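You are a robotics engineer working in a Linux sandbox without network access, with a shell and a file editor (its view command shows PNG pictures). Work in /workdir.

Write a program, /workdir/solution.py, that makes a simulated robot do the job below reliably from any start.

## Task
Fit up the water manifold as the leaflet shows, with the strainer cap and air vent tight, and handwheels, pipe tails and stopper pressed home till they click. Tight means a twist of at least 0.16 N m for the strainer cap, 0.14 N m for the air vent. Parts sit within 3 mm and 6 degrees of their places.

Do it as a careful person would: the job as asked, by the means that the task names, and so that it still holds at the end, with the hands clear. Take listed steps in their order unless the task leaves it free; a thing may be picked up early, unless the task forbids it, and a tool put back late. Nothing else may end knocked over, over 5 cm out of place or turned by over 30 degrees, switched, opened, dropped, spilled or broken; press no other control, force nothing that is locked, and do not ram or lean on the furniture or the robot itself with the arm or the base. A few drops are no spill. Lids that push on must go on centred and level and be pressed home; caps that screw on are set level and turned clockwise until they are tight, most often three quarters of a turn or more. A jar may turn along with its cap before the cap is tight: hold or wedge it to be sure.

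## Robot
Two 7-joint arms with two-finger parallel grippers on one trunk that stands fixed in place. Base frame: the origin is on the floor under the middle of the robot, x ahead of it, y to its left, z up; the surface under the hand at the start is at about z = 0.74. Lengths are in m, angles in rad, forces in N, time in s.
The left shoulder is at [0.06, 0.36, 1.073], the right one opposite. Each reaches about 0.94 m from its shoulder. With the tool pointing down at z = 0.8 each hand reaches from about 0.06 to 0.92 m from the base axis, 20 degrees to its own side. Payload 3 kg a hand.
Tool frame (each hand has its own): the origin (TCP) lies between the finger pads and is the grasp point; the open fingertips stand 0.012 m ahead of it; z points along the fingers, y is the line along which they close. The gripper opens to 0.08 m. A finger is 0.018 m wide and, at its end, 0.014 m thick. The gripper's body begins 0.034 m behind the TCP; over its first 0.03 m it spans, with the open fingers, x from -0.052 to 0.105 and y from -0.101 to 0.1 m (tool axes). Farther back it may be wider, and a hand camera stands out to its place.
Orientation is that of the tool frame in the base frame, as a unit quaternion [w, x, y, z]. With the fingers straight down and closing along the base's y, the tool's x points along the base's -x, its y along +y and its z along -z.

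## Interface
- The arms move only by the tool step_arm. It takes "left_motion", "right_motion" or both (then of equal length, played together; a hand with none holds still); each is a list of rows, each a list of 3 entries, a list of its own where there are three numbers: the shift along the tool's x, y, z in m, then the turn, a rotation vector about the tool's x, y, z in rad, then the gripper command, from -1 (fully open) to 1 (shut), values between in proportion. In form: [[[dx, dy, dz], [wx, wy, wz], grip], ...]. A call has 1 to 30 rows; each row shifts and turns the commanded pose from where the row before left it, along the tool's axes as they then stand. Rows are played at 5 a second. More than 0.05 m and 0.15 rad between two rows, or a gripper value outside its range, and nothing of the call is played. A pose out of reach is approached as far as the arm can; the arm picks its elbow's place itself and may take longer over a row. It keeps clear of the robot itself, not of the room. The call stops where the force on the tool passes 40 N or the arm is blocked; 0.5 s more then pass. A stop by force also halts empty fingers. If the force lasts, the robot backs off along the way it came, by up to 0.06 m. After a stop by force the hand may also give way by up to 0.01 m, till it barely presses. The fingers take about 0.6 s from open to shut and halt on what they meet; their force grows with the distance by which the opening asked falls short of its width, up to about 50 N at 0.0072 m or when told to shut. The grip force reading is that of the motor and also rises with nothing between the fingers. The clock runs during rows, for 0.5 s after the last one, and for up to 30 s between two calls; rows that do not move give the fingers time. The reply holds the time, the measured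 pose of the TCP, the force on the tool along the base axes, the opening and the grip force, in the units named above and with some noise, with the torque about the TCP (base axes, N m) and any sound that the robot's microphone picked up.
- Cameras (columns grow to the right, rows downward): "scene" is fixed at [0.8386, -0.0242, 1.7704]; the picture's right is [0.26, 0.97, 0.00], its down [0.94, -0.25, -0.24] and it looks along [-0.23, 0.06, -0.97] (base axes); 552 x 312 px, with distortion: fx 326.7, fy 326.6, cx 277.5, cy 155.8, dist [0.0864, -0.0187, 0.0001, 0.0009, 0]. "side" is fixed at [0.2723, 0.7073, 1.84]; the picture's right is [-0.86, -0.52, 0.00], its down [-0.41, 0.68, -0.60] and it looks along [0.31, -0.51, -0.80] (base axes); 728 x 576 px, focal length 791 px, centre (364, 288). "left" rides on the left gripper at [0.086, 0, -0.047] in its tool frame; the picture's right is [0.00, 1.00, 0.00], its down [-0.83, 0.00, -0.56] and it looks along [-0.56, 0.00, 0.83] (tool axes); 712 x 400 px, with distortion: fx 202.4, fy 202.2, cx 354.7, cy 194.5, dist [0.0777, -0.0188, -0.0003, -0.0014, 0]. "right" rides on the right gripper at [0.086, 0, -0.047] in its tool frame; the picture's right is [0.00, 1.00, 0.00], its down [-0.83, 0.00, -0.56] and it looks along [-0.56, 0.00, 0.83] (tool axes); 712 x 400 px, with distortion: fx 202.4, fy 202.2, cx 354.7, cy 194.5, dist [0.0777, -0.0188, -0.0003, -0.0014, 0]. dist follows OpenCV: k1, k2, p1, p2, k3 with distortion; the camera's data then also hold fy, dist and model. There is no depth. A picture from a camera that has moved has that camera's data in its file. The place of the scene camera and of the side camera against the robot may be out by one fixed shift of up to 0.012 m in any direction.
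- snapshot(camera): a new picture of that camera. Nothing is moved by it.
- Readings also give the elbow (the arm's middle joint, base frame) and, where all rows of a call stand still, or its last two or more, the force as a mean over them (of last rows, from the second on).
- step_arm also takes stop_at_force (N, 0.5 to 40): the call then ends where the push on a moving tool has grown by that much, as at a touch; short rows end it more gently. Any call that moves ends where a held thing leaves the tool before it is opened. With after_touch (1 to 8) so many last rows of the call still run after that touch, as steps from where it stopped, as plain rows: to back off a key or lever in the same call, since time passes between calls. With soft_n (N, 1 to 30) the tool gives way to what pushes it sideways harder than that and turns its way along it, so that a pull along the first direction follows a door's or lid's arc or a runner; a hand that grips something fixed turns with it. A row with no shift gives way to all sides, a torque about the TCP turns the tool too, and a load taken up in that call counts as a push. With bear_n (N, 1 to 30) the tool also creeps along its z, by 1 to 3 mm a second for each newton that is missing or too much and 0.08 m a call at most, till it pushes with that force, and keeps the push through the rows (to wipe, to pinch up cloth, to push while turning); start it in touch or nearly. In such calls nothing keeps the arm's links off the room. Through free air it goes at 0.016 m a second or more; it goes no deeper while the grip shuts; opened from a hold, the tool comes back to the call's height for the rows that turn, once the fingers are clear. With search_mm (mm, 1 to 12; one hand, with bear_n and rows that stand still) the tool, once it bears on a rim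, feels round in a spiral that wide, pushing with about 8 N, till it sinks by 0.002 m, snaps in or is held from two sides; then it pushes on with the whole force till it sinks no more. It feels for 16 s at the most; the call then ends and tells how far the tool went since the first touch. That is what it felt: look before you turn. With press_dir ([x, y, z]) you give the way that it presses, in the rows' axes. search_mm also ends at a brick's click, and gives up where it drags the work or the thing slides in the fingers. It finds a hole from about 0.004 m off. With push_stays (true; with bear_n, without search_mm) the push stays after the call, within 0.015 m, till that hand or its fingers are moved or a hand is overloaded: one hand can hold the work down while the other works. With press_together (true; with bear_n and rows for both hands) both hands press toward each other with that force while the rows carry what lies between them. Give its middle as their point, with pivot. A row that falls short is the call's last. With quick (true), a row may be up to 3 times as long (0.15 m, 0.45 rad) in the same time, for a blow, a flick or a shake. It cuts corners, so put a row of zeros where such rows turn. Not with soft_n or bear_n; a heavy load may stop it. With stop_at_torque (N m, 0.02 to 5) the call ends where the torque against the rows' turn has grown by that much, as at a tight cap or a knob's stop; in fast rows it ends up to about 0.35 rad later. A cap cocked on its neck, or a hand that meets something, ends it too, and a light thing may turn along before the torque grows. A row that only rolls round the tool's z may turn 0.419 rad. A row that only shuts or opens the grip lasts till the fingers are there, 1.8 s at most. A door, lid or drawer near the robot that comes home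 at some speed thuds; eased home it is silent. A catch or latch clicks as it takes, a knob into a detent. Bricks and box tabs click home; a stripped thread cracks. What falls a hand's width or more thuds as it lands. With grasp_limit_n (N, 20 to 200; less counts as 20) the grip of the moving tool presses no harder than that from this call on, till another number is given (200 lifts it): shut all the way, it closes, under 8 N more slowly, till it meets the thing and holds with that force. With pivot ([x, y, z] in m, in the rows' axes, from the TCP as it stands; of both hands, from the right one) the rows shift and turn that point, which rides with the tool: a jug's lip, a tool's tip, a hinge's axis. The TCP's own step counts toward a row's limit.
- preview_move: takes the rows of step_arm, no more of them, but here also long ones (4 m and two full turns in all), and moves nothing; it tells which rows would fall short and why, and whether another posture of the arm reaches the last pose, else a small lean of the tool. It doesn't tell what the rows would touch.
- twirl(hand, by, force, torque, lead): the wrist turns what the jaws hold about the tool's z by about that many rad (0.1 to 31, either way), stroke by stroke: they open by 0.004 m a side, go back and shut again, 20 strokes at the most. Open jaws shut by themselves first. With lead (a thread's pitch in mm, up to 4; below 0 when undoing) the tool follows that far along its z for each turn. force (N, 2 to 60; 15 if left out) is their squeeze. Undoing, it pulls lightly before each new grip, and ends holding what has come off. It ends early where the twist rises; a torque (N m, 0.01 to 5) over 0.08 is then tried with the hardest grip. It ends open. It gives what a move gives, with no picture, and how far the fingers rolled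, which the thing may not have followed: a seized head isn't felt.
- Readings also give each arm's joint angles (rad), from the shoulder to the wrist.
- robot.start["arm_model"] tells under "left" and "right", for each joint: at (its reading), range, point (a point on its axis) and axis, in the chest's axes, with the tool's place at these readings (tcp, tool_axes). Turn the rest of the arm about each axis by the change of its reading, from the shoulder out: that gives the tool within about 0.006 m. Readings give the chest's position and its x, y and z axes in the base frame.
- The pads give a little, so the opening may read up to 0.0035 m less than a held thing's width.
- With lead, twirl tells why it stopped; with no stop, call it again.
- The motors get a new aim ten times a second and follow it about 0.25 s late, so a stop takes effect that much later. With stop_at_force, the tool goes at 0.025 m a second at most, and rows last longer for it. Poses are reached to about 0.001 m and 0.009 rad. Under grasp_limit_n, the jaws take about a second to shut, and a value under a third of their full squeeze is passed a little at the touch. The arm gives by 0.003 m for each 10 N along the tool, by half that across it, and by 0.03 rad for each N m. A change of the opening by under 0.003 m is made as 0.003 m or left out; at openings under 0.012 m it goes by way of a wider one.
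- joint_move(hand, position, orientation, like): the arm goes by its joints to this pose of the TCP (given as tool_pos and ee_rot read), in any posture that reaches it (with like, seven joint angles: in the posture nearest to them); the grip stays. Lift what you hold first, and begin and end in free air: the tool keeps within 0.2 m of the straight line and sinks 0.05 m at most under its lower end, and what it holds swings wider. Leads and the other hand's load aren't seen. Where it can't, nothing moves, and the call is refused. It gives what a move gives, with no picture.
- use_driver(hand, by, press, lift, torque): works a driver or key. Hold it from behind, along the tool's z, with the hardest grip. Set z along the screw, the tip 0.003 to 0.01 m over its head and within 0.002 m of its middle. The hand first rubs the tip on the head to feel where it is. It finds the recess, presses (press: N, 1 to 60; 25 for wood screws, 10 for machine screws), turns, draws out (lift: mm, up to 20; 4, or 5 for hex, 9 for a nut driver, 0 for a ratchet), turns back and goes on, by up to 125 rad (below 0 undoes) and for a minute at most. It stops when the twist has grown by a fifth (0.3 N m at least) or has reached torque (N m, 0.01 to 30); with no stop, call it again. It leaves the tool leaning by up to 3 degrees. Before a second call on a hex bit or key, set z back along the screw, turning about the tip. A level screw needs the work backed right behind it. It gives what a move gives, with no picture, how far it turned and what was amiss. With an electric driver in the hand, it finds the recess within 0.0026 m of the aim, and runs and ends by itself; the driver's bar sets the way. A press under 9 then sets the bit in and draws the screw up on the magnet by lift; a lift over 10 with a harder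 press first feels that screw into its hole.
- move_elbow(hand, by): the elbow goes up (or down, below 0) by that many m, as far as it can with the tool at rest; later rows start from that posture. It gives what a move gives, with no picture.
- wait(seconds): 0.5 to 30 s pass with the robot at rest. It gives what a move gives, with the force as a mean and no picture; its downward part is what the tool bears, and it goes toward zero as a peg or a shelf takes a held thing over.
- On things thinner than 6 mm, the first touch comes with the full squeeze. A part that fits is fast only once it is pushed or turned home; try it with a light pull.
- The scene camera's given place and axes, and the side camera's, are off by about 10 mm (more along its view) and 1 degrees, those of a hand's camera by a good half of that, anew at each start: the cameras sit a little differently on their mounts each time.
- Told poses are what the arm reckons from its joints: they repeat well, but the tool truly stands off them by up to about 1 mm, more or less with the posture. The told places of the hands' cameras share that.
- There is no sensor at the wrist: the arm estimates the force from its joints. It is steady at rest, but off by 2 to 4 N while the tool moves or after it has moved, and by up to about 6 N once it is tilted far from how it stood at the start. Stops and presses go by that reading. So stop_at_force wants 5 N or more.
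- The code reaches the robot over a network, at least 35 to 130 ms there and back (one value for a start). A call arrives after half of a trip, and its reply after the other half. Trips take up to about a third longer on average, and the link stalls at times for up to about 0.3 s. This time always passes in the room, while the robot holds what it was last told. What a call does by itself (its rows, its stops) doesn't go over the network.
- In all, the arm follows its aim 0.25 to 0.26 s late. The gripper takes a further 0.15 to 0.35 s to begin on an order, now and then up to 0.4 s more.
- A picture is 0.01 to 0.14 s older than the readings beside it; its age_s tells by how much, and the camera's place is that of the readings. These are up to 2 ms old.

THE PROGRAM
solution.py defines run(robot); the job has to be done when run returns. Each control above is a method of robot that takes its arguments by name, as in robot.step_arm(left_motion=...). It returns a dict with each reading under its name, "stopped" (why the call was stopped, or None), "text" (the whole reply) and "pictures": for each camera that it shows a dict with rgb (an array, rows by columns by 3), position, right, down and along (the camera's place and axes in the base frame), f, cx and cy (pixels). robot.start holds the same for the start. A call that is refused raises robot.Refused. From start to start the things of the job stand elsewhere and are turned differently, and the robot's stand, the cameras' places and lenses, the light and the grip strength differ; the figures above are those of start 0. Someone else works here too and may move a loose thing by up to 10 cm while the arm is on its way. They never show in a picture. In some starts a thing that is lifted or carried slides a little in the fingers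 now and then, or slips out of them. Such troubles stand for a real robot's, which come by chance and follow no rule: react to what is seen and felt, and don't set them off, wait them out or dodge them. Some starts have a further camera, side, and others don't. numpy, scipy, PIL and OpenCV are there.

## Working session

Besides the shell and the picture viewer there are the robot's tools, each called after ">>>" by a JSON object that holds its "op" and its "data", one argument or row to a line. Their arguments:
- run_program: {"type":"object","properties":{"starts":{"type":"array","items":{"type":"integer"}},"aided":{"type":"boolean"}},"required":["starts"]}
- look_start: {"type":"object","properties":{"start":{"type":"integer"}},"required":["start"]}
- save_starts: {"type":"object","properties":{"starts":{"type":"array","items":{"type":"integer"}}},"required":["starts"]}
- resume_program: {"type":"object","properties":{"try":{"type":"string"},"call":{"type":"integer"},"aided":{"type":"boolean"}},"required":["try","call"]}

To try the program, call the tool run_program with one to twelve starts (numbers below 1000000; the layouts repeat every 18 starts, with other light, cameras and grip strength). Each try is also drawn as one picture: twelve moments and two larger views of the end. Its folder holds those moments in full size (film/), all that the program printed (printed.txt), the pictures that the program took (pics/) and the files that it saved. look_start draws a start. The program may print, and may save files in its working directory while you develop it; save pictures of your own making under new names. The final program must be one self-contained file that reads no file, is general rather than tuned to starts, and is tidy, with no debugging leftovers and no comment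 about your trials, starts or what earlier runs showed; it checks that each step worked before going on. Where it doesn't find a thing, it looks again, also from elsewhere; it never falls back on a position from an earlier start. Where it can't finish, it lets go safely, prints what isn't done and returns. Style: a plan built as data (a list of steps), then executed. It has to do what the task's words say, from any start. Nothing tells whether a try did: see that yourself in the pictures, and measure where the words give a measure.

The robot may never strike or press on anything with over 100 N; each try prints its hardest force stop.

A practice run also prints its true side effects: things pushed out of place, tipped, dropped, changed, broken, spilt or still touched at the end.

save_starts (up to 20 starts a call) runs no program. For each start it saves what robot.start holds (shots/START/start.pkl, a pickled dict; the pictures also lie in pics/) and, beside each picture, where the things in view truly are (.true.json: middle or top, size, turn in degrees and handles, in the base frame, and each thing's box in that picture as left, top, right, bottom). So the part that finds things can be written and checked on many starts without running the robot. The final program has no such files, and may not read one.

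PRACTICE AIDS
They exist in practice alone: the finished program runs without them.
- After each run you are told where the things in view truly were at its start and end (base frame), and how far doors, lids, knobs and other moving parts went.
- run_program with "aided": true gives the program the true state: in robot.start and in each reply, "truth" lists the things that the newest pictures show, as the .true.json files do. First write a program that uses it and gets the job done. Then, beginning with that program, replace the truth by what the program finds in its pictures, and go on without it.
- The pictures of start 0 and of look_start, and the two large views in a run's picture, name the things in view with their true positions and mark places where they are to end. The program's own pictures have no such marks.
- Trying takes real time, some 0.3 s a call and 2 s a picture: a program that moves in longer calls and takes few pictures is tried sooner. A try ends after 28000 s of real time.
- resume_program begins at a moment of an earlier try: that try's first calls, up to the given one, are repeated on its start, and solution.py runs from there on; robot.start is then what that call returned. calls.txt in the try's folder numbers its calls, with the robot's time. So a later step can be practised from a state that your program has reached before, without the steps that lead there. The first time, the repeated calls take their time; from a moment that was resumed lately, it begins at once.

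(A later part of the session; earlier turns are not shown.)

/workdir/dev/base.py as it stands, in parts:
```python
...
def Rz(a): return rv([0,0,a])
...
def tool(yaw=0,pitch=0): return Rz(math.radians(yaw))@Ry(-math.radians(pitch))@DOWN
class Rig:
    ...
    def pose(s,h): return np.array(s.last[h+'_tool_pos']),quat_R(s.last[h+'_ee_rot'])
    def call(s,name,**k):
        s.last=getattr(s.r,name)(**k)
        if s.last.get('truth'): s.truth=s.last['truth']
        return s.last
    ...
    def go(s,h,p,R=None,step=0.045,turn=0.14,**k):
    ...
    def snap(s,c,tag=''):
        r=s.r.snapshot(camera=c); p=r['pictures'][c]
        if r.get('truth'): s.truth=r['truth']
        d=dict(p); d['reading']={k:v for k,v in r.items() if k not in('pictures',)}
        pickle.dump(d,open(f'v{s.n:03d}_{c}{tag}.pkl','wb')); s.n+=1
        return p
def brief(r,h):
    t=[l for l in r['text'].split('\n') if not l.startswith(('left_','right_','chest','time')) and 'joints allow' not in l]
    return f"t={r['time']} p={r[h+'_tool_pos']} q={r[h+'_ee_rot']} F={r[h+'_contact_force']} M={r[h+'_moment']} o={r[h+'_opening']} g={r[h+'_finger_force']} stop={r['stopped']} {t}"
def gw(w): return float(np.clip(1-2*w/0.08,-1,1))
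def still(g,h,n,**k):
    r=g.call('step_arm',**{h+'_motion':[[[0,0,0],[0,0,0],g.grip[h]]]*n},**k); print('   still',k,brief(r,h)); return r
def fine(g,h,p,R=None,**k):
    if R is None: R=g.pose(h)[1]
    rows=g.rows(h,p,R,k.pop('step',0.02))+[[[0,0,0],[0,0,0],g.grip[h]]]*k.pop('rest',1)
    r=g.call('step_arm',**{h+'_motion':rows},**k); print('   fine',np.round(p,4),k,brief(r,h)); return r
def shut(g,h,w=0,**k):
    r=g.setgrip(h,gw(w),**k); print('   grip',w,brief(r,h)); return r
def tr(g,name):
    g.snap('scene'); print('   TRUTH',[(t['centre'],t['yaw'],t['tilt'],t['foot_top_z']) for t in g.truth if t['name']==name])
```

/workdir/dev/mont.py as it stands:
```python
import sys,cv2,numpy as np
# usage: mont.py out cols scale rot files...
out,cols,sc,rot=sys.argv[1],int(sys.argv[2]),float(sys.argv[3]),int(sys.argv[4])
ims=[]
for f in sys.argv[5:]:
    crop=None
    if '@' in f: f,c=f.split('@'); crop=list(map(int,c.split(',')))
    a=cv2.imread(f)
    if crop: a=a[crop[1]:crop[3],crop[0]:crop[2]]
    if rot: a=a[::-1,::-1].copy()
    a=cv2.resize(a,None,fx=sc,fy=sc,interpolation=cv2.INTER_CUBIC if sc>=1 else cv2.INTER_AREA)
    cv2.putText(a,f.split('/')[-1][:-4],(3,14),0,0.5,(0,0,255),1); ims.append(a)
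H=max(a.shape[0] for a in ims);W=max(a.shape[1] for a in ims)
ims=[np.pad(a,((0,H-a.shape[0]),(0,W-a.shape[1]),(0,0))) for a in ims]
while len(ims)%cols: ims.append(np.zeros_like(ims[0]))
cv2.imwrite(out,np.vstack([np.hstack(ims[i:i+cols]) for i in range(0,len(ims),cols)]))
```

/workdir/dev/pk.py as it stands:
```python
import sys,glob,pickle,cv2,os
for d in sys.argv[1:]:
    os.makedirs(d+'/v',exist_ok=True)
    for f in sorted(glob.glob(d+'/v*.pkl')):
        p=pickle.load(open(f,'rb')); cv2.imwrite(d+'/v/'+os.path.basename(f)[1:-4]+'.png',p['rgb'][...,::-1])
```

```bash
cd /workdir; python3 - <<'EOF'
s=open('dev/base.py').read()
s=s.replace("""q={r[h+'_ee_rot']} F""","F").replace("stop={r['stopped']} {t}","{t}").replace("and 'joints allow' not in l]","and 'joints allow' not in l]; t=[l.replace('the force on the tool changed by as much as was asked; the commanded pose now lies on the row\\'s line, as far along as the tool got','FORCE') for l in t]")
open('dev/base.py','w').write(s)
EOF
cat > dev/e4.py <<'EOF'
def W(x,y,z): return np.array([0.623,-0.066,0.74])+(np.array([x,y,z])@Rz(np.radians(-0.13)).T+[0.49,0.19,0])@Rz(-np.pi/2).T/1000
def frame(z,x):
    z=np.array(z,float); z/=np.linalg.norm(z); x=np.array(x,float); x-=z*(x@z); x/=np.linalg.norm(x); return np.c_[x,np.cross(z,x),z]
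def run(robot):
    g=Rig(robot); h='left'; U=np.array([0,0,1.])
    g.go('right',[0.5,-0.45,1.05],tool())
    def pick(h,p,R,w):
        g.grip[h]=gw(w); p=np.array(p)
        g.go(h,p+0.1*U,R); g.go(h,p+0.02*U,R); fine(g,h,p,R); shut(g,h); g.go(h,p+0.13*U,R); g.snap(h,'_held')
    # vent: axis from bottom to top is about -y
    a=-np.array([np.cos(np.radians(92)),np.sin(np.radians(92)),0]); c=np.array([0.824,0.19,0.762])
    t=np.radians(20); R=frame(-U*np.cos(t)+a*np.sin(t),-a)
    pick(h,c-a*0.008+0.002*U,R,0.045)
    at=R.T@a
    P=np.array([0.55,0.0,0.93])
    RA=frame([0,-np.sin(np.radians(55)),-np.cos(np.radians(55))],[0,1,0]); g.go(h,P+[0,0.05,0.05],RA); g.go(h,P,RA)
    ax=RA@at; print('axis',ax); RB=frame(-ax,[0,-1,0]); Q=P+ax*0.022
    g.grip['right']=gw(0.045)
    g.go('right',Q+ax*0.12,RB); g.go('right',Q+ax*0.04,RB); g.snap('right','_ho'); g.snap('left','_ho'); fine(g,'right',Q,RB,stop_at_force=10); g.snap('right','_ho'); g.snap('left','_ho'); g.snap('side')
    shut(g,'right'); shut(g,'left',0.045); g.go('left',P-RA[:,2]*0.08,RA); g.snap('right','_held'); g.go('left',[0.55,0.4,1.05],tool())
    h='right'; st=W(124,35.3,63)
    g.go(h,st+0.12*U,tool(0)); fine(g,h,st+0.046*U,tool(0)); g.snap(h,'_pre'); still(g,h,2,bear_n=8,search_mm=4); tr(g,'air vent'); g.snap(h)
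    for i in range(3):
        r=g.call('twirl',hand=h,by=31,force=20,torque=0.25,lead=1.0); print('twirl',brief(r,h)); tr(g,'air vent')
        if 'no stop' not in r['text'] and r['fingers rolled']<30: break
    shut(g,h); r=g.call('step_arm',right_motion=[[[0,0,0],[0,0,0.04],1]]*10,stop_at_torque=0.25); print(brief(r,h)); tr(g,'air vent')
    shut(g,h,0.05); g.go(h,st+0.15*U); g.go(h,st+0.15*U,tool(0)); g.snap(h); g.go('right',[0.5,-0.45,1.05],tool())
    # inverted wheel
    h='left'; pick(h,[0.822,0.439,0.74+0.028],tool(0),0.04)
    RA=frame([0,-1,0],[-1,0,0]); g.go(h,P+[0,0.05,0.05],RA); g.go(h,P,RA)
    RB=frame([0,1,0],[0,0,-1]); Q=P+np.array([0,-0.025,0]); g.grip['right']=gw(0.05)
    g.go('right',Q+[0,-0.12,0],RB);  g.go('right',Q+[0,-0.04,0],RB); g.snap('right','_ho'); g.snap('left','_ho'); fine(g,'right',Q,RB,stop_at_force=10); g.snap('right','_ho'); g.snap('left','_ho'); g.snap('side')
    shut(g,'right'); shut(g,'left',0.04); g.go('left',P-RA[:,2]*0.08,RA); g.snap('right','_held'); g.go('left',[0.55,0.4,1.05],tool())
    h='right'; sp=W(-68,35.3,72.5)
    g.go(h,sp+0.12*U,tool(0)); fine(g,h,sp+0.027*U,tool(0)); g.snap(h,'_pre'); still(g,h,2,bear_n=30,search_mm=4); tr(g,'handwheel'); g.snap(h)
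    fine(g,h,g.pose(h)[0]+0.005*U,stop_at_force=8)
    shut(g,h,0.045); g.go(h,sp+0.15*U); g.snap(h); tr(g,'handwheel')
    g.go(h,[0.662,-0.351,1.0],tool())
    pick(h,[0.662,-0.351,0.748+0.088],tool(0),0.04)
    o=W(28+1.5,-35+1.5,64.5)
    g.go(h,o+0.14*U,tool(0)); fine(g,h,o+0.092*U,tool(0)); still(g,h,2,bear_n=30,search_mm=4); tr(g,'pipe tail')
    shut(g,h,0.03); g.go(h,o+0.2*U); g.go('right',[0.5,-0.45,1.05],tool())
    h='left'; pot=W(-120,35.3,64)
    pick(h,[0.763,0.245,0.748+0.019],tool(0),0.06)
    g.go(h,pot+0.10*U,tool(0)); fine(g,h,pot+0.025*U+[0.0015,0.0015,0],tool(0));  still(g,h,2,bear_n=8,search_mm=4); tr(g,'strainer cap')
    for i in range(3):
        r=g.call('twirl',hand=h,by=31,force=20,torque=0.25,lead=1.5); print('twirl',brief(r,h)); tr(g,'strainer cap')
        if 'no stop' not in r['text'] and r['fingers rolled']<30: break
    shut(g,h); r=g.call('step_arm',left_motion=[[[0,0,0],[0,0,0.04],1]]*10,stop_at_torque=0.25); print(brief(r,h)); tr(g,'strainer cap')
    # does the manifold slide?
    fine(g,h,g.pose(h)[0]+[-0.02,0,0],stop_at_force=30); tr(g,'water manifold')
    shut(g,h,0.06); g.go(h,pot+0.15*U)
EOF
cat dev/base.py dev/e4.py > solution.py
```

```text
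(no output)
```

>>> {"op": "run_program", "data": {
  "starts": [6],
  "aided": true
}}

```text
start 6: the program ran to its end; ended at 277 s after 103 calls; force stops 0; side effects: none; picture: runs/005_start6/film.png
truly, at the start (base frame, m): water manifold middle [0.623, -0.066, 0.776], turned -90.0 degrees; strainer middle [0.664, 0.319, 0.776], turned -31.0 degrees; strainer cap middle [0.763, 0.245, 0.763], turned -144.0 degrees; air vent middle [0.824, 0.19, 0.762], turned 98.0 degrees; handwheel middle [0.822, 0.439, 0.753], turned -42.0 degrees; pipe tail middle [0.681, -0.479, 0.798], turned -82.0 degrees; handwheel middle [0.753, 0.319, 0.761], turned -125.0 degrees; pipe tail middle [0.582, -0.363, 0.798], turned -82.0 degrees; handwheel middle [0.567, 0.235, 0.753], turned 2.0 degrees; pipe tail middle [0.662, -0.351, 0.798], turned -82.0 degrees; handwheel middle [0.656, 0.274, 0.761], turned -103.0 degrees; blanking stopper middle [0.722, -0.411, 0.759], turned -169.0 degrees; valve parts board middle [0.714, 0.265, 0.744], turned -93.0 degrees; pipe board middle [0.67, -0.41, 0.752], turned -82.0 degrees
truly, at the end (base frame, m): water manifold middle [0.636, -0.067, 0.776], turned -97.0 degrees; strainer middle [0.664, 0.319, 0.776], turned -31.0 degrees; strainer cap middle [0.685, 0.048, 0.815], turned 35.0 degrees; air vent middle [0.655, -0.196, 0.822], turned 32.0 degrees; handwheel middle [0.679, -0.004, 0.816], turned -54.0 degrees; pipe tail middle [0.681, -0.479, 0.798], turned -82.0 degrees; handwheel middle [0.753, 0.319, 0.761], turned -125.0 degrees; pipe tail middle [0.582, -0.363, 0.798], turned -82.0 degrees; handwheel middle [0.567, 0.235, 0.753], turned 2.0 degrees; pipe tail middle [0.598, -0.091, 0.834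], turned -85.0 degrees; handwheel middle [0.656, 0.274, 0.761], turned -103.0 degrees; blanking stopper middle [0.72, -0.409, 0.759], turned 141.0 degrees; valve parts board middle [0.714, 0.265, 0.744], turned -93.0 degrees; pipe board middle [0.67, -0.41, 0.752], turned -82.0 degrees; leaflet middle [0.967, -0.121, 0.873], turned -91.0 degrees; orange work t-shirt middle [0.662, -0.669, 0.784], its own corners (two of the hem, then the upper outer ends) [[0.67, -0.762, 0.743], [0.644, -0.658, 0.742], [0.791, -0.749, 0.752], [0.603, -0.737, 0.741]], the middle of its top edge [0.694, -0.558, 0.745], 12% lying open
.681, -0.479, 0.798], -82.0, 0, [0.748, 0.848]), ([0.582, -0.363, 0.798], -82.0, 0, [0.748, 0.848]), ([0.585, -0.094, 0.834], -79.0, 1, [0.784, 0.884])]
   grip 0.03 t=199.4 p=[0.586, -0.0934, 0.8714] F=[-1.9, 1.8, 0.6] M=[-0.16, -0.17, 0.12] o=0.0296 g=0.1 []
right go [ 0.5896 -0.0959  1.0045] err [ 1.3  0.5 -0.4] [-0.   -0.11  0.  ] t 200.8 F [-1.5, -0.5, -1.2] []
right go [ 0.5  -0.45  1.05] err [ 0.2 -0.7  0.7] [-0.34  0.46 -0.11] t 203.2 F [-0.9, 1.9, 0.0] []
left go [0.763 0.245 0.867] err [-0.8  0.2 -0.7] [-0.11  0.34  0.23] t 205.6 F [0.9, 0.1, -1.2] []
left go [0.763 0.245 0.787] err [ 0.7 -1.   0.7] [ 0.   -0.46 -0.23] t 206.6 F [0.8, -1.7, -0.7] []
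   fine [0.763 0.245 0.767] {} t=207.9 p=[0.7632, 0.2457, 0.7663] F=[1.2, -1.2, -2.5] M=[0.07, 0.0, 0.02] o=0.06 g=0.1 []
   grip 0 t=209.8 p=[0.7632, 0.2455, 0.7665] F=[0.1, -1.6, -1.0] M=[0.08, -0.02, 0.01] o=0.0362 g=42.9 []
left go [0.763 0.245 0.897] err [-0.8 -0.2 -0.1] [0.   0.11 0.11] t 211.2 F [0.7, -1.6, -3.5] []
left go [0.6588 0.0534 0.904 ] err [1.5 0.3 0.1] [-0.11 -0.11 -0.11] t 213.0 F [2.3, 0.2, -2.3] []
   fine [0.6603 0.0549 0.829 ] {} t=214.6 p=[0.6605, 0.0545, 0.8291] F=[1.7, 0.2, -2.9] M=[-0.06, 0.0, -0.01] o=0.0362 g=42.8 []
   still {'bear_n': 8, 'search_mm': 4} t=222.2 p=[0.6575, 0.0526, 0.8192] F=[-2.2, 0.6, -3.0] M=[0.11, -0.13, -0.15] o=0.036 g=42.6 ['the left tool went since the first touch: [-0.0031, -0.0018, -0.0032]', 'stopped in row 2 (left hand): it sank and bears again, or is held from two sides; the commanded pose is now the measured one']
   TRUTH [([0.657, 0.052, 0.816], -144.0, 0, [0.801, 0.832])]
twirl t=268.3 p=[0.6564, 0.0534, 0.8156] F=[1.2, -0.8, -1.0] M=[0.1, 0.23, 0.0] o=0.0 g=0.1 ['fingers rolled: 3.491', 'strokes: 2', 'stopped: the grip shut on nothing']
   TRUTH [([0.684, 0.048, 0.815], 31.0, 0, [0.8, 0.831])]
   grip 0 t=269.3 p=[0.6564, 0.0534, 0.8156] F=[1.2, -0.8, -1.1] M=[0.11, 0.22, 0.01] o=0.0 g=0.1 []
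t=272.3 p=[0.6554, 0.0566, 0.8164] F=[-8.3, 7.5, 3.5] M=[0.08, -0.07, 0.18] o=0.0 g=0.7 []
   TRUTH [([0.685, 0.048, 0.815], 31.0, 0, [0.8, 0.831])]
   fine [0.6354 0.0566 0.8164] {'stop_at_force': 30} t=274.2 p=[0.6362, 0.0533, 0.8155] F=[0.0, -0.7, -1.1] M=[0.23, 0.04, 0.13] o=0.0 g=0.0 []
   TRUTH [([0.636, -0.067, 0.776], -97.0, 0, [0.74, 0.813])]
   grip 0.06 t=275.7 p=[0.6362, 0.0536, 0.8154] F=[-0.4, -0.5, -1.1] M=[0.24, 0.0, 0.11] o=0.0597 g=0.1 []
left go [0.6588 0.0534 0.954 ] err [-0.5  0.2  0.1] [0. 0. 0.] t 277.2 F [1.1, -1.9, -0.3] []
```

```bash
cd /workdir; grep -vE " go .*err \[[-0-9. ]{0,15}\] " runs/005_start6/printed.txt | cut -c1-520
```

```text
   fine [0.8237 0.198  0.764 ] {} t=7.0 p=[0.8228, 0.1984, 0.7638] F=[0.2, -1.3, -1.7] M=[0.13, 0.01, -0.01] o=0.0449 g=0.1 []
   grip 0 t=8.8 p=[0.8228, 0.1984, 0.7639] F=[0.6, -1.0, -1.6] M=[0.1, 0.05, -0.03] o=0.027 g=43.5 []
axis [ 2.15478666e-18 -8.19152044e-01  5.73576436e-01]
   fine [ 0.55   -0.018   0.9426] {'stop_at_force': 10} t=22.5 p=[0.5509, -0.0191, 0.9439] F=[-0.3, -3.9, 3.1] M=[-0.03, -0.15, 0.47] o=0.0449 g=0.3 []
   grip 0 t=24.7 p=[0.5502, -0.0198, 0.9435] F=[-1.3, -1.7, 5.4] M=[-0.34, -0.02, 0.38] o=0.027 g=43.0 []
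   grip 0.045 t=26.0 p=[0.5516, 0.0014, 0.9288] F=[3.2, 3.8, -3.1] M=[-0.17, -0.16, -0.1] o=0.0447 g=0.1 []
   fine [ 0.6582 -0.1906  0.849 ] {} t=36.8 p=[0.6587, -0.1903, 0.8489] F=[0.0, -0.4, 1.6] M=[0.05, 0.04, 0.2] o=0.027 g=43.0 []
   still {'bear_n': 8, 'search_mm': 4} t=54.5 p=[0.6548, -0.1924, 0.8434] F=[-2.3, 0.9, 4.4] M=[0.22, 0.04, 0.03] o=0.027 g=43.4 ['the right tool went since the first touch: [-0.0041, -0.0013, -0.0001]']
   TRUTH [([0.653, -0.193, 0.827], 0.0, 0, [0.799, 0.855])]
twirl t=119.7 p=[0.6529, -0.1917, 0.8403] F=[0.2, 0.2, -0.2] M=[-0.08, 0.04, 0.01] o=0.0426 g=0.2 ['fingers rolled: 17.802', 'strokes: 7']
   TRUTH [([0.653, -0.193, 0.822], 60.0, 0, [0.794, 0.85])]
   grip 0 t=121.1 p=[0.653, -0.1918, 0.8403] F=[0.7, 0.1, -0.2] M=[-0.07, 0.05, 0.01] o=0.027 g=42.6 []
t=124.9 p=[0.6526, -0.1918, 0.8402] F=[0.5, -0.1, 0.8] M=[0.13, 0.32, 0.04] o=0.027 g=42.8 []
   TRUTH [([0.652, -0.193, 0.822], 37.0, 0, [0.794, 0.85])]
   grip 0.05 t=126.3 p=[0.6528, -0.1919, 0.8404] F=[-1.3, 1.4, 0.2] M=[-0.14, -0.05, 0.04] o=0.0499 g=0.1 []
   fine [0.822 0.439 0.768] {} t=139.7 p=[0.8221, 0.4391, 0.7676] F=[0.7, -1.0, -2.7] M=[0.12, 0.1, 0.1] o=0.04 g=0.1 []
   grip 0 t=140.9 p=[0.821, 0.4402, 0.7677] F=[0.1, -0.4, -1.7] M=[0.1, -0.03, 0.03] o=0.0209 g=43.2 []
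   fine [ 0.55  -0.025  0.93 ] {'stop_at_force': 10} t=154.9 p=[0.5499, -0.0251, 0.9296] F=[0.2, -1.0, 2.9] M=[-0.35, -0.32, 0.25] o=0.0499 g=0.1 []
   grip 0 t=157.1 p=[0.55, -0.0255, 0.9297] F=[4.5, 0.3, 3.3] M=[-0.36, -0.21, 0.33] o=0.0304 g=42.6 []
   grip 0.04 t=158.3 p=[0.5509, 0.0001, 0.9294] F=[-2.1, 1.0, -1.5] M=[-0.5, -0.32, 0.31] o=0.04 g=0.1 []
   fine [0.6586 0.0014 0.8395] {} t=169.2 p=[0.6589, 0.0015, 0.8405] F=[1.0, -0.8, -1.3] M=[0.09, 0.13, 0.06] o=0.0304 g=42.7 []
   still {'bear_n': 30, 'search_mm': 4} t=174.2 p=[0.656, 0.0006, 0.8271] F=[-8.0, -1.5, 3.1] M=[0.05, -0.13, 0.2] o=0.0304 g=43.0 ['the right tool went since the first touch: [-0.0028, -0.0008, -0.011]', 'heard: snap', 'stopped in row 2 (right hand): it sank and bears again, or is held from two sides; the commanded pose is now the measured one']
   TRUTH [([0.657, 0.0, 0.816], -49.0, 0, [0.802, 0.829]), ([0.753, 0.319, 0.761], -125.0, 0, [0.748, 0.775]), ([0.567, 0.235, 0.753], 2.0, 0, [0.74, 0.767]), ([0.656, 0.274, 0.761], -103.0, 0, [0.748, 0.775])]
   fine [6.560e-01 6.000e-04 8.321e-01] {'stop_at_force': 8} t=175.6 p=[0.656, 0.0006, 0.8271] F=[-1.9, -0.6, 1.0] M=[0.04, -0.07, 0.21] o=0.0304 g=42.2 ['stopped in row 2 (right hand): FORCE']
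   grip 0.045 t=176.8 p=[0.656, 0.0006, 0.8271] F=[-0.8, -1.0, 2.0] M=[0.02, -0.09, 0.2] o=0.0444 g=0.1 []
   TRUTH [([0.657, 0.0, 0.816], -49.0, 0, [0.802, 0.829]), ([0.753, 0.319, 0.761], -125.0, 0, [0.748, 0.775]), ([0.567, 0.235, 0.753], 2.0, 0, [0.74, 0.767]), ([0.656, 0.274, 0.761], -103.0, 0, [0.748, 0.775])]
   fine [ 0.662 -0.351  0.836] {} t=184.6 p=[0.6623, -0.3501, 0.8357] F=[0.1, -0.9, 1.3] M=[0.04, -0.02, 0.12] o=0.0394 g=0.0 []
   grip 0 t=185.9 p=[0.6623, -0.3501, 0.8357] F=[0.1, -0.9, 1.2] M=[0.04, -0.02, 0.12] o=0.0148 g=43.0 []
   fine [ 0.5896 -0.0959  0.8965] {} t=190.5 p=[0.5896, -0.0965, 0.8961] F=[-1.1, 2.8, 0.3] M=[-0.33, -0.1, 0.11] o=0.0148 g=43.1 []
   still {'bear_n': 30, 'search_mm': 4} t=197.5 p=[0.5862, -0.0932, 0.8714] F=[-5.6, 1.2, 4.3] M=[-0.06, -0.03, 0.11] o=0.0148 g=43.1 ['the right tool went since the first touch: [-0.0035, 0.0031, -0.0212]', 'heard: snap', 'stopped in row 2 (right hand): it sank and bears again, or is held from two sides; the commanded pose is now the measured one']
   TRUTH [([0.681, -0.479, 0.798], -82.0, 0, [0.748, 0.848]), ([0.582, -0.363, 0.798], -82.0, 0, [0.748, 0.848]), ([0.585, -0.094, 0.834], -79.0, 1, [0.784, 0.884])]
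   grip 0.03 t=199.4 p=[0.586, -0.0934, 0.8714] F=[-1.9, 1.8, 0.6] M=[-0.16, -0.17, 0.12] o=0.0296 g=0.1 []
   fine [0.763 0.245 0.767] {} t=207.9 p=[0.7632, 0.2457, 0.7663] F=[1.2, -1.2, -2.5] M=[0.07, 0.0, 0.02] o=0.06 g=0.1 []
   grip 0 t=209.8 p=[0.7632, 0.2455, 0.7665] F=[0.1, -1.6, -1.0] M=[0.08, -0.02, 0.01] o=0.0362 g=42.9 []
   fine [0.6603 0.0549 0.829 ] {} t=214.6 p=[0.6605, 0.0545, 0.8291] F=[1.7, 0.2, -2.9] M=[-0.06, 0.0, -0.01] o=0.0362 g=42.8 []
   still {'bear_n': 8, 'search_mm': 4} t=222.2 p=[0.6575, 0.0526, 0.8192] F=[-2.2, 0.6, -3.0] M=[0.11, -0.13, -0.15] o=0.036 g=42.6 ['the left tool went since the first touch: [-0.0031, -0.0018, -0.0032]', 'stopped in row 2 (left hand): it sank and bears again, or is held from two sides; the commanded pose is now the measured one']
   TRUTH [([0.657, 0.052, 0.816], -144.0, 0, [0.801, 0.832])]
twirl t=268.3 p=[0.6564, 0.0534, 0.8156] F=[1.2, -0.8, -1.0] M=[0.1, 0.23, 0.0] o=0.0 g=0.1 ['fingers rolled: 3.491', 'strokes: 2', 'stopped: the grip shut on nothing']
   TRUTH [([0.684, 0.048, 0.815], 31.0, 0, [0.8, 0.831])]
   grip 0 t=269.3 p=[0.6564, 0.0534, 0.8156] F=[1.2, -0.8, -1.1] M=[0.11, 0.22, 0.01] o=0.0 g=0.1 []
t=272.3 p=[0.6554, 0.0566, 0.8164] F=[-8.3, 7.5, 3.5] M=[0.08, -0.07, 0.18] o=0.0 g=0.7 []
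   TRUTH [([0.685, 0.048, 0.815], 31.0, 0, [0.8, 0.831])]
   fine [0.6354 0.0566 0.8164] {'stop_at_force': 30} t=274.2 p=[0.6362, 0.0533, 0.8155] F=[0.0, -0.7, -1.1] M=[0.23, 0.04, 0.13] o=0.0 g=0.0 []
   TRUTH [([0.636, -0.067, 0.776], -97.0, 0, [0.74, 0.813])]
   grip 0.06 t=275.7 p=[0.6362, 0.0536, 0.8154] F=[-0.4, -0.5, -1.1] M=[0.24, 0.0, 0.11] o=0.0597 g=0.1 []
```

```bash
cd /workdir; ls runs/005_start6/film; tail -22 runs/005_start6/calls.txt | tr '\n' ';'; python3 dev/pk.py runs/005_start6; V=runs/005_start6/v; python3 dev/mont.py tmp/a.png 4 0.9 1 $(for f in $V/*_ho.png $V/*held.png $V/*pre.png; do echo $f@130,60,580,400; done)
```

```text
00_0s.png
01_19s.png
02_31s.png
03_55s.png
04_120s.png
05_140s.png
06_158s.png
07_179s.png
08_198s.png
09_222s.png
10_268s.png
11_277s.png
82 199.4 s step_arm;83 200.8 s step_arm;84 203.2 s step_arm;85 205.6 s step_arm;86 206.6 s step_arm;87 207.9 s step_arm;88 209.8 s step_arm;89 211.2 s step_arm;90 211.3 s snapshot;91 213.0 s step_arm;92 214.6 s step_arm;93 222.2 s step_arm;94 222.4 s snapshot;95 268.3 s twirl;96 268.4 s snapshot;97 269.3 s step_arm;98 272.3 s step_arm;99 272.5 s snapshot;100 274.2 s step_arm;101 274.3 s snapshot;102 275.7 s step_arm;103 277.2 s step_arm;
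```

View /workdir/runs/005_start6/film.png

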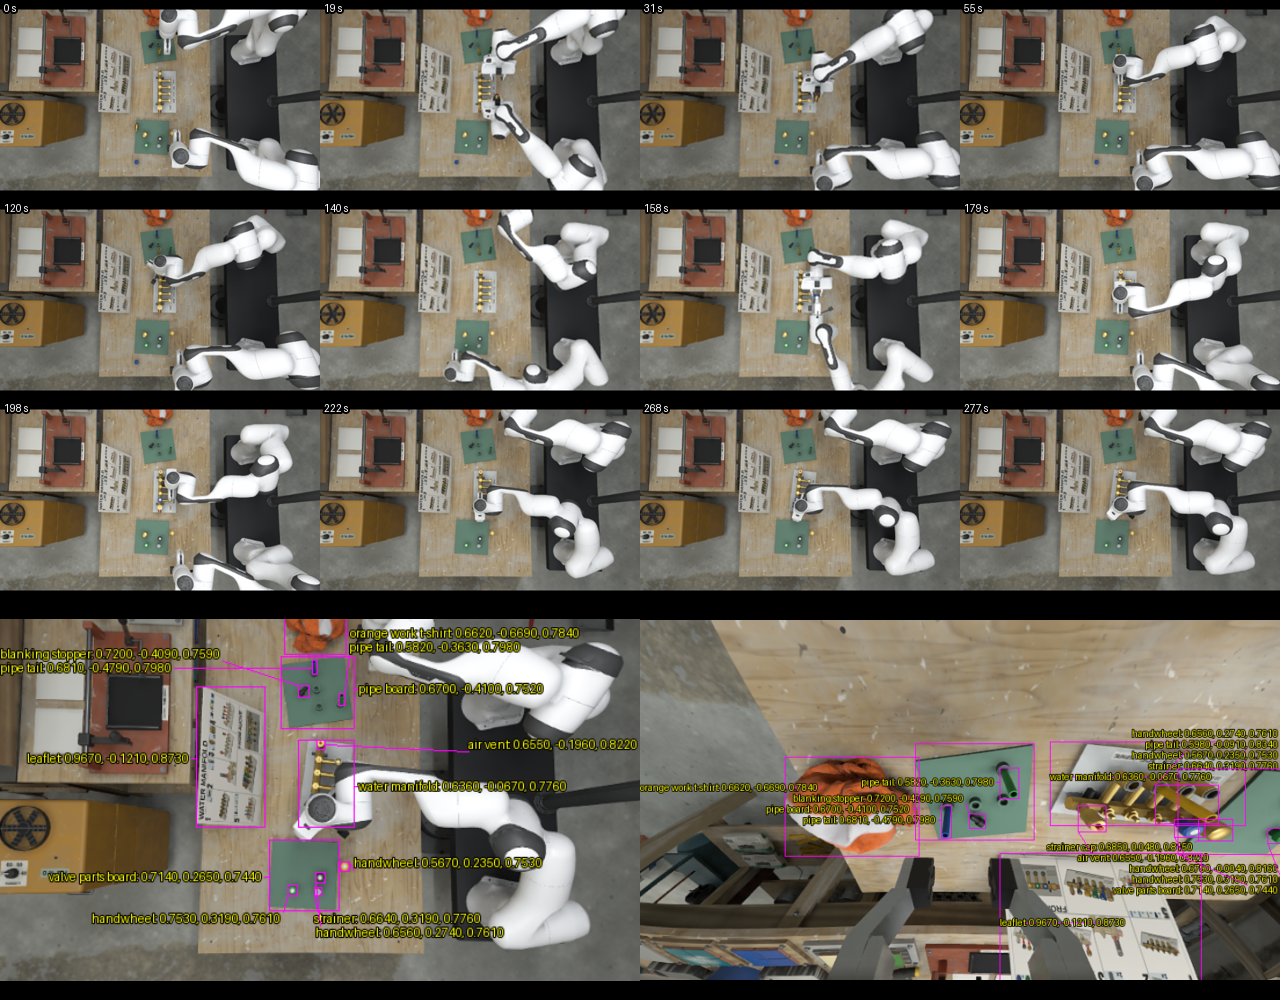

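View /workdir/tmp/a.png

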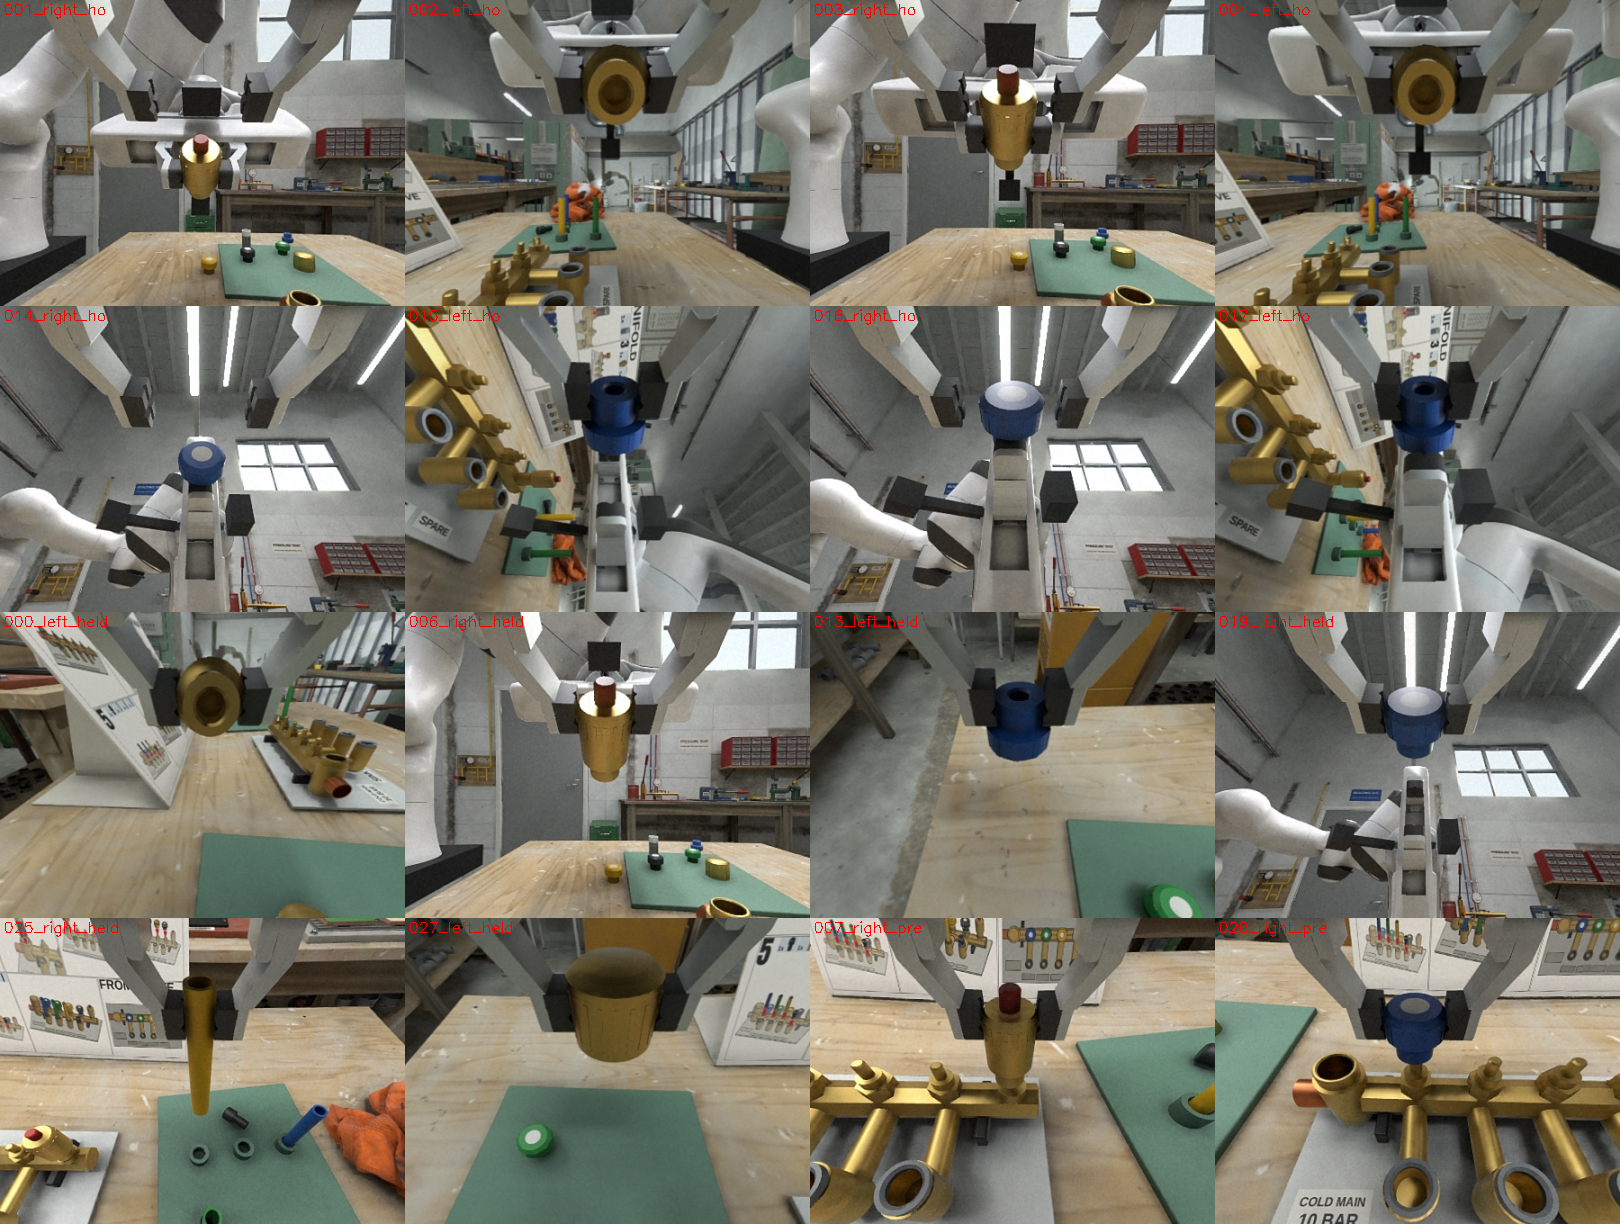

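```bash
cd /workdir; cat > dev/e5.py <<'EOF'
def W(x,y,z): return np.array([0.623,-0.066,0.74])+(np.array([x,y,z])@Rz(np.radians(-0.13)).T+[0.49,0.19,0])@Rz(-np.pi/2).T/1000
def frame(z,x):
    z=np.array(z,float); z/=np.linalg.norm(z); x=np.array(x,float); x-=z*(x@z); x/=np.linalg.norm(x); return np.c_[x,np.cross(z,x),z]
def run(robot):
    g=Rig(robot); h='left'; U=np.array([0,0,1.])
    g.go('right',[0.5,-0.45,1.05],tool())
    def pick(h,p,R,w):
        g.grip[h]=gw(w); p=np.array(p)
        g.go(h,p+0.1*U,R); g.go(h,p+0.02*U,R); fine(g,h,p,R); shut(g,h); g.go(h,p+0.13*U,R); g.snap(h,'_held')
    def tight(h,name):
        for i in range(6):
            r=g.call('twirl',hand=h,by=31,force=20,torque=0.3,lead=1.5); print('twirl',brief(r,h)); tr(g,name); tr(g,'water manifold')
            if r['stopped']: break
        p,R=g.pose(h); g.go(h,p,tool(40)); shut(g,h)
        for i in range(8):
            r=g.call('step_arm',**{h+'_motion':[[[0,0,0],[0,0,0.03],1]]*2+[[[0,0,0],[0,0,0],1]]*2},stop_at_torque=0.5); print(r[h+'_ee_rot'],brief(r,h)); tr(g,name)
            if abs(r[h+'_moment'][2])>0.5 or r['stopped']: break
        tr(g,'water manifold')
    pot=W(-120,35.1,64)
    pick(h,[0.664,0.319,0.748+0.056],tool(0),0.04)
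    g.go(h,pot+0.10*U,tool(0)); fine(g,h,pot+0.062*U,tool(0)); fine(g,h,pot+0.005*U,tool(0),stop_at_force=6)
    shut(g,h,0.035); g.go(h,pot+0.12*U)
    pick(h,[0.763,0.245,0.748+0.021],tool(0),0.06)
    g.go(h,pot+0.10*U,tool(0)); fine(g,h,pot+0.044*U,tool(0)); fine(g,h,pot+0.0*U,tool(0),stop_at_force=6); tr(g,'strainer cap')
    tight(h,'strainer cap'); shut(g,h,0.055); g.go(h,pot+0.15*U); g.go(h,pot+0.15*U,tool(0)); g.snap(h); g.snap('scene')
    c=np.array([t['centre'] for t in g.truth if t['name']=='air vent'][0])
    a=-np.array([np.cos(np.radians(92)),np.sin(np.radians(92)),0])
    t=np.radians(20); R=frame(-U*np.cos(t)+a*np.sin(t),-a)
    pick(h,c-a*0.008+0.002*U,R,0.045)
    at=R.T@a
    P=np.array([0.55,0.0,0.93])
    RA=frame([0,-np.sin(np.radians(55)),-np.cos(np.radians(55))],[0,1,0]); g.go(h,P+[0,0.05,0.05],RA); g.go(h,P,RA)
    ax=RA@at; RB=frame(-ax,[0,-1,0]); Q=P+ax*0.022
    g.grip['right']=gw(0.045)
    g.go('right',Q+ax*0.12,RB); g.go('right',Q+ax*0.04,RB); fine(g,'right',Q,RB,stop_at_force=10)
    shut(g,'right'); shut(g,'left',0.045); g.go('left',P-RA[:,2]*0.08,RA); g.go('left',[0.55,0.4,1.05],tool())
    h='right'; st=W(124,35.1,63)
    g.go(h,st+0.12*U,tool(0)); tr(g,'air vent'); print(g.pose(h)[0]); fine(g,h,st+0.05*U,tool(0)); fine(g,h,st+0.02*U,tool(0),stop_at_force=6); tr(g,'air vent')
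    still(g,h,2,bear_n=8,search_mm=3); tr(g,'air vent'); tr(g,'water manifold')
    tight(h,'air vent'); shut(g,h,0.045); g.go(h,st+0.15*U); g.go(h,st+0.15*U,tool(0)); g.snap(h)
    o=W(28,-35,64.5); g.go(h,o+0.1*U,tool(0)); fine(g,h,o-0.006*U,tool(0),stop_at_force=10); shut(g,h)
    for i in range(4): fine(g,h,g.pose(h)[0]+[-0.018,0,0],stop_at_force=30,rest=0); tr(g,'water manifold')
    shut(g,h,0.045); g.go(h,g.pose(h)[0]+0.15*U)
EOF
cat dev/base.py dev/e5.py > solution.py
```

```text
(no output)
```

>>> {"op": "run_program", "data": {
  "starts": [6],
  "aided": true
}}

```text
start 6: the program ran to its end; ended at 205 s after 111 calls; force stops 1, the hardest at 40 N; side effects: none; picture: runs/006_start6/film.png
truly, at the start (base frame, m): water manifold middle [0.623, -0.066, 0.776], turned -90.0 degrees; strainer middle [0.664, 0.319, 0.776], turned -31.0 degrees; strainer cap middle [0.763, 0.245, 0.763], turned -144.0 degrees; air vent middle [0.824, 0.19, 0.762], turned 98.0 degrees; handwheel middle [0.822, 0.439, 0.753], turned -42.0 degrees; pipe tail middle [0.681, -0.479, 0.798], turned -82.0 degrees; handwheel middle [0.753, 0.319, 0.761], turned -125.0 degrees; pipe tail middle [0.582, -0.363, 0.798], turned -82.0 degrees; handwheel middle [0.567, 0.235, 0.753], turned 2.0 degrees; pipe tail middle [0.662, -0.351, 0.798], turned -82.0 degrees; handwheel middle [0.656, 0.274, 0.761], turned -103.0 degrees; blanking stopper middle [0.722, -0.411, 0.759], turned -169.0 degrees; valve parts board middle [0.714, 0.265, 0.744], turned -93.0 degrees; pipe board middle [0.67, -0.41, 0.752], turned -82.0 degrees
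truly, at the end (base frame, m): water manifold middle [0.623, -0.066, 0.776], turned -90.0 degrees; strainer middle [0.658, 0.054, 0.792], turned -32.0 degrees; strainer cap middle [0.658, 0.054, 0.812], turned 168.0 degrees; air vent middle [0.821, 0.19, 0.762], turned 175.0 degrees; handwheel middle [0.822, 0.439, 0.753], turned -42.0 degrees; pipe tail middle [0.681, -0.479, 0.798], turned -82.0 degrees; handwheel middle [0.753, 0.319, 0.761], turned -125.0 degrees; pipe tail middle [0.582, -0.363, 0.798], turned -82.0 degrees; handwheel middle [0.567, 0.235, 0.753], turned 2.0 degrees; pipe tail middle [0.662, -0.351, 0.798], turned -82.0 degrees; handwheel middle [0.656, 0.274, 0.761], turned -103.0 degrees; blanking stopper middle [0.722, -0.411, 0.759], turned -169.0 degrees; valve parts board middle [0.714, 0.265, 0.744], turned -93.0 degrees; leaflet middle [0.967, -0.121, 0.873], turned -91.0 degrees; pipe board middle [0.67, -0.41, 0.752], turned -82.0 degrees
.4, 1.7, 1.3] M=[-0.24, -0.08, 0.11] o=0.0 g=0.2 ['stops so far: 1, the hardest at 40 N']
   TRUTH [([0.821, 0.19, 0.762], 175.0, 90, [0.746, 0.779])]
[-0.001, -0.106, 0.994, 0.0] t=184.7 p=[0.657, -0.188, 0.8167] F=[-0.9, 0.5, 1.3] M=[-0.08, -0.08, 0.11] o=0.0 g=0.1 ['stops so far: 1, the hardest at 40 N']
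   TRUTH [([0.821, 0.19, 0.762], 175.0, 90, [0.746, 0.779])]
   TRUTH [([0.623, -0.066, 0.776], -90.0, 0, [0.74, 0.813])]
   grip 0.045 t=186.4 p=[0.657, -0.1881, 0.8167] F=[-1.0, 0.4, 1.2] M=[-0.08, -0.1, 0.1] o=0.0444 g=0.0 ['stops so far: 1, the hardest at 40 N']
right go [ 0.658  -0.1906  0.953 ] err [-0.7 -0.3 -0.6] [-0.01  0.11  0.  ] t 187.9 F [-0.4, 0.2, 1.7] []
right go [ 0.658  -0.1906  0.953 ] err [0.5 0.7 0.5] [0.   0.11 0.11] t 188.9 F [-1.5, 1.9, 0.4] []
right go [ 0.5881 -0.0944  0.9045] err [-0.9 -0.3 -0.6] [-0.11 -0.46  0.  ] t 190.3 F [0.2, 1.4, -0.3] []
   fine [ 0.5881 -0.0944  0.7985] {'stop_at_force': 10} t=194.8 p=[0.5876, -0.0943, 0.8176] F=[-2.9, -0.8, 3.1] M=[0.01, -0.07, 0.12] o=0.0444 g=0.1 ['stops so far: 1, the hardest at 40 N', 'stopped in row 6 (right hand): FORCE']
   grip 0 t=196.0 p=[0.5877, -0.0944, 0.8177] F=[-1.9, -0.8, 1.8] M=[0.06, -0.08, 0.13] o=0.0 g=26.1 ['stops so far: 1, the hardest at 40 N']
   fine [ 0.5697 -0.0944  0.8177] {'stop_at_force': 30} t=197.4 p=[0.5699, -0.095, 0.8176] F=[-0.7, 2.0, 1.9] M=[-0.09, 0.02, 0.04] o=0.0 g=27.4 ['stops so far: 1, the hardest at 40 N']
   TRUTH [([0.623, -0.066, 0.776], -90.0, 0, [0.74, 0.813])]
   fine [ 0.5519 -0.095   0.8176] {'stop_at_force': 30} t=198.9 p=[0.5514, -0.0951, 0.8177] F=[-1.2, 1.0, 0.9] M=[0.06, -0.13, 0.07] o=0.0 g=27.0 ['stops so far: 1, the hardest at 40 N']
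   TRUTH [([0.623, -0.066, 0.776], -90.0, 0, [0.74, 0.813])]
   fine [ 0.5334 -0.0951  0.8177] {'stop_at_force': 30} t=200.4 p=[0.534, -0.095, 0.8176] F=[0.2, 2.0, 1.2] M=[-0.12, 0.05, 0.11] o=0.0 g=26.7 ['stops so far: 1, the hardest at 40 N']
   TRUTH [([0.623, -0.066, 0.776], -90.0, 0, [0.74, 0.813])]
   fine [ 0.516  -0.095   0.8176] {'stop_at_force': 30} t=202.0 p=[0.5163, -0.0951, 0.8176] F=[-0.2, 0.7, 1.0] M=[-0.02, 0.04, 0.06] o=0.0 g=26.0 ['stops so far: 1, the hardest at 40 N']
   TRUTH [([0.623, -0.066, 0.776], -90.0, 0, [0.74, 0.813])]
   grip 0.045 t=203.4 p=[0.516, -0.0951, 0.8176] F=[0.4, 0.7, 1.0] M=[-0.05, 0.04, 0.07] o=0.0452 g=0.1 ['stops so far: 1, the hardest at 40 N']
right go [ 0.516  -0.0951  0.9676] err [-0.2  0.3  0.3] [-0.   -0.11  0.11] t 204.8 F [-0.8, 1.2, -1.4] []
```

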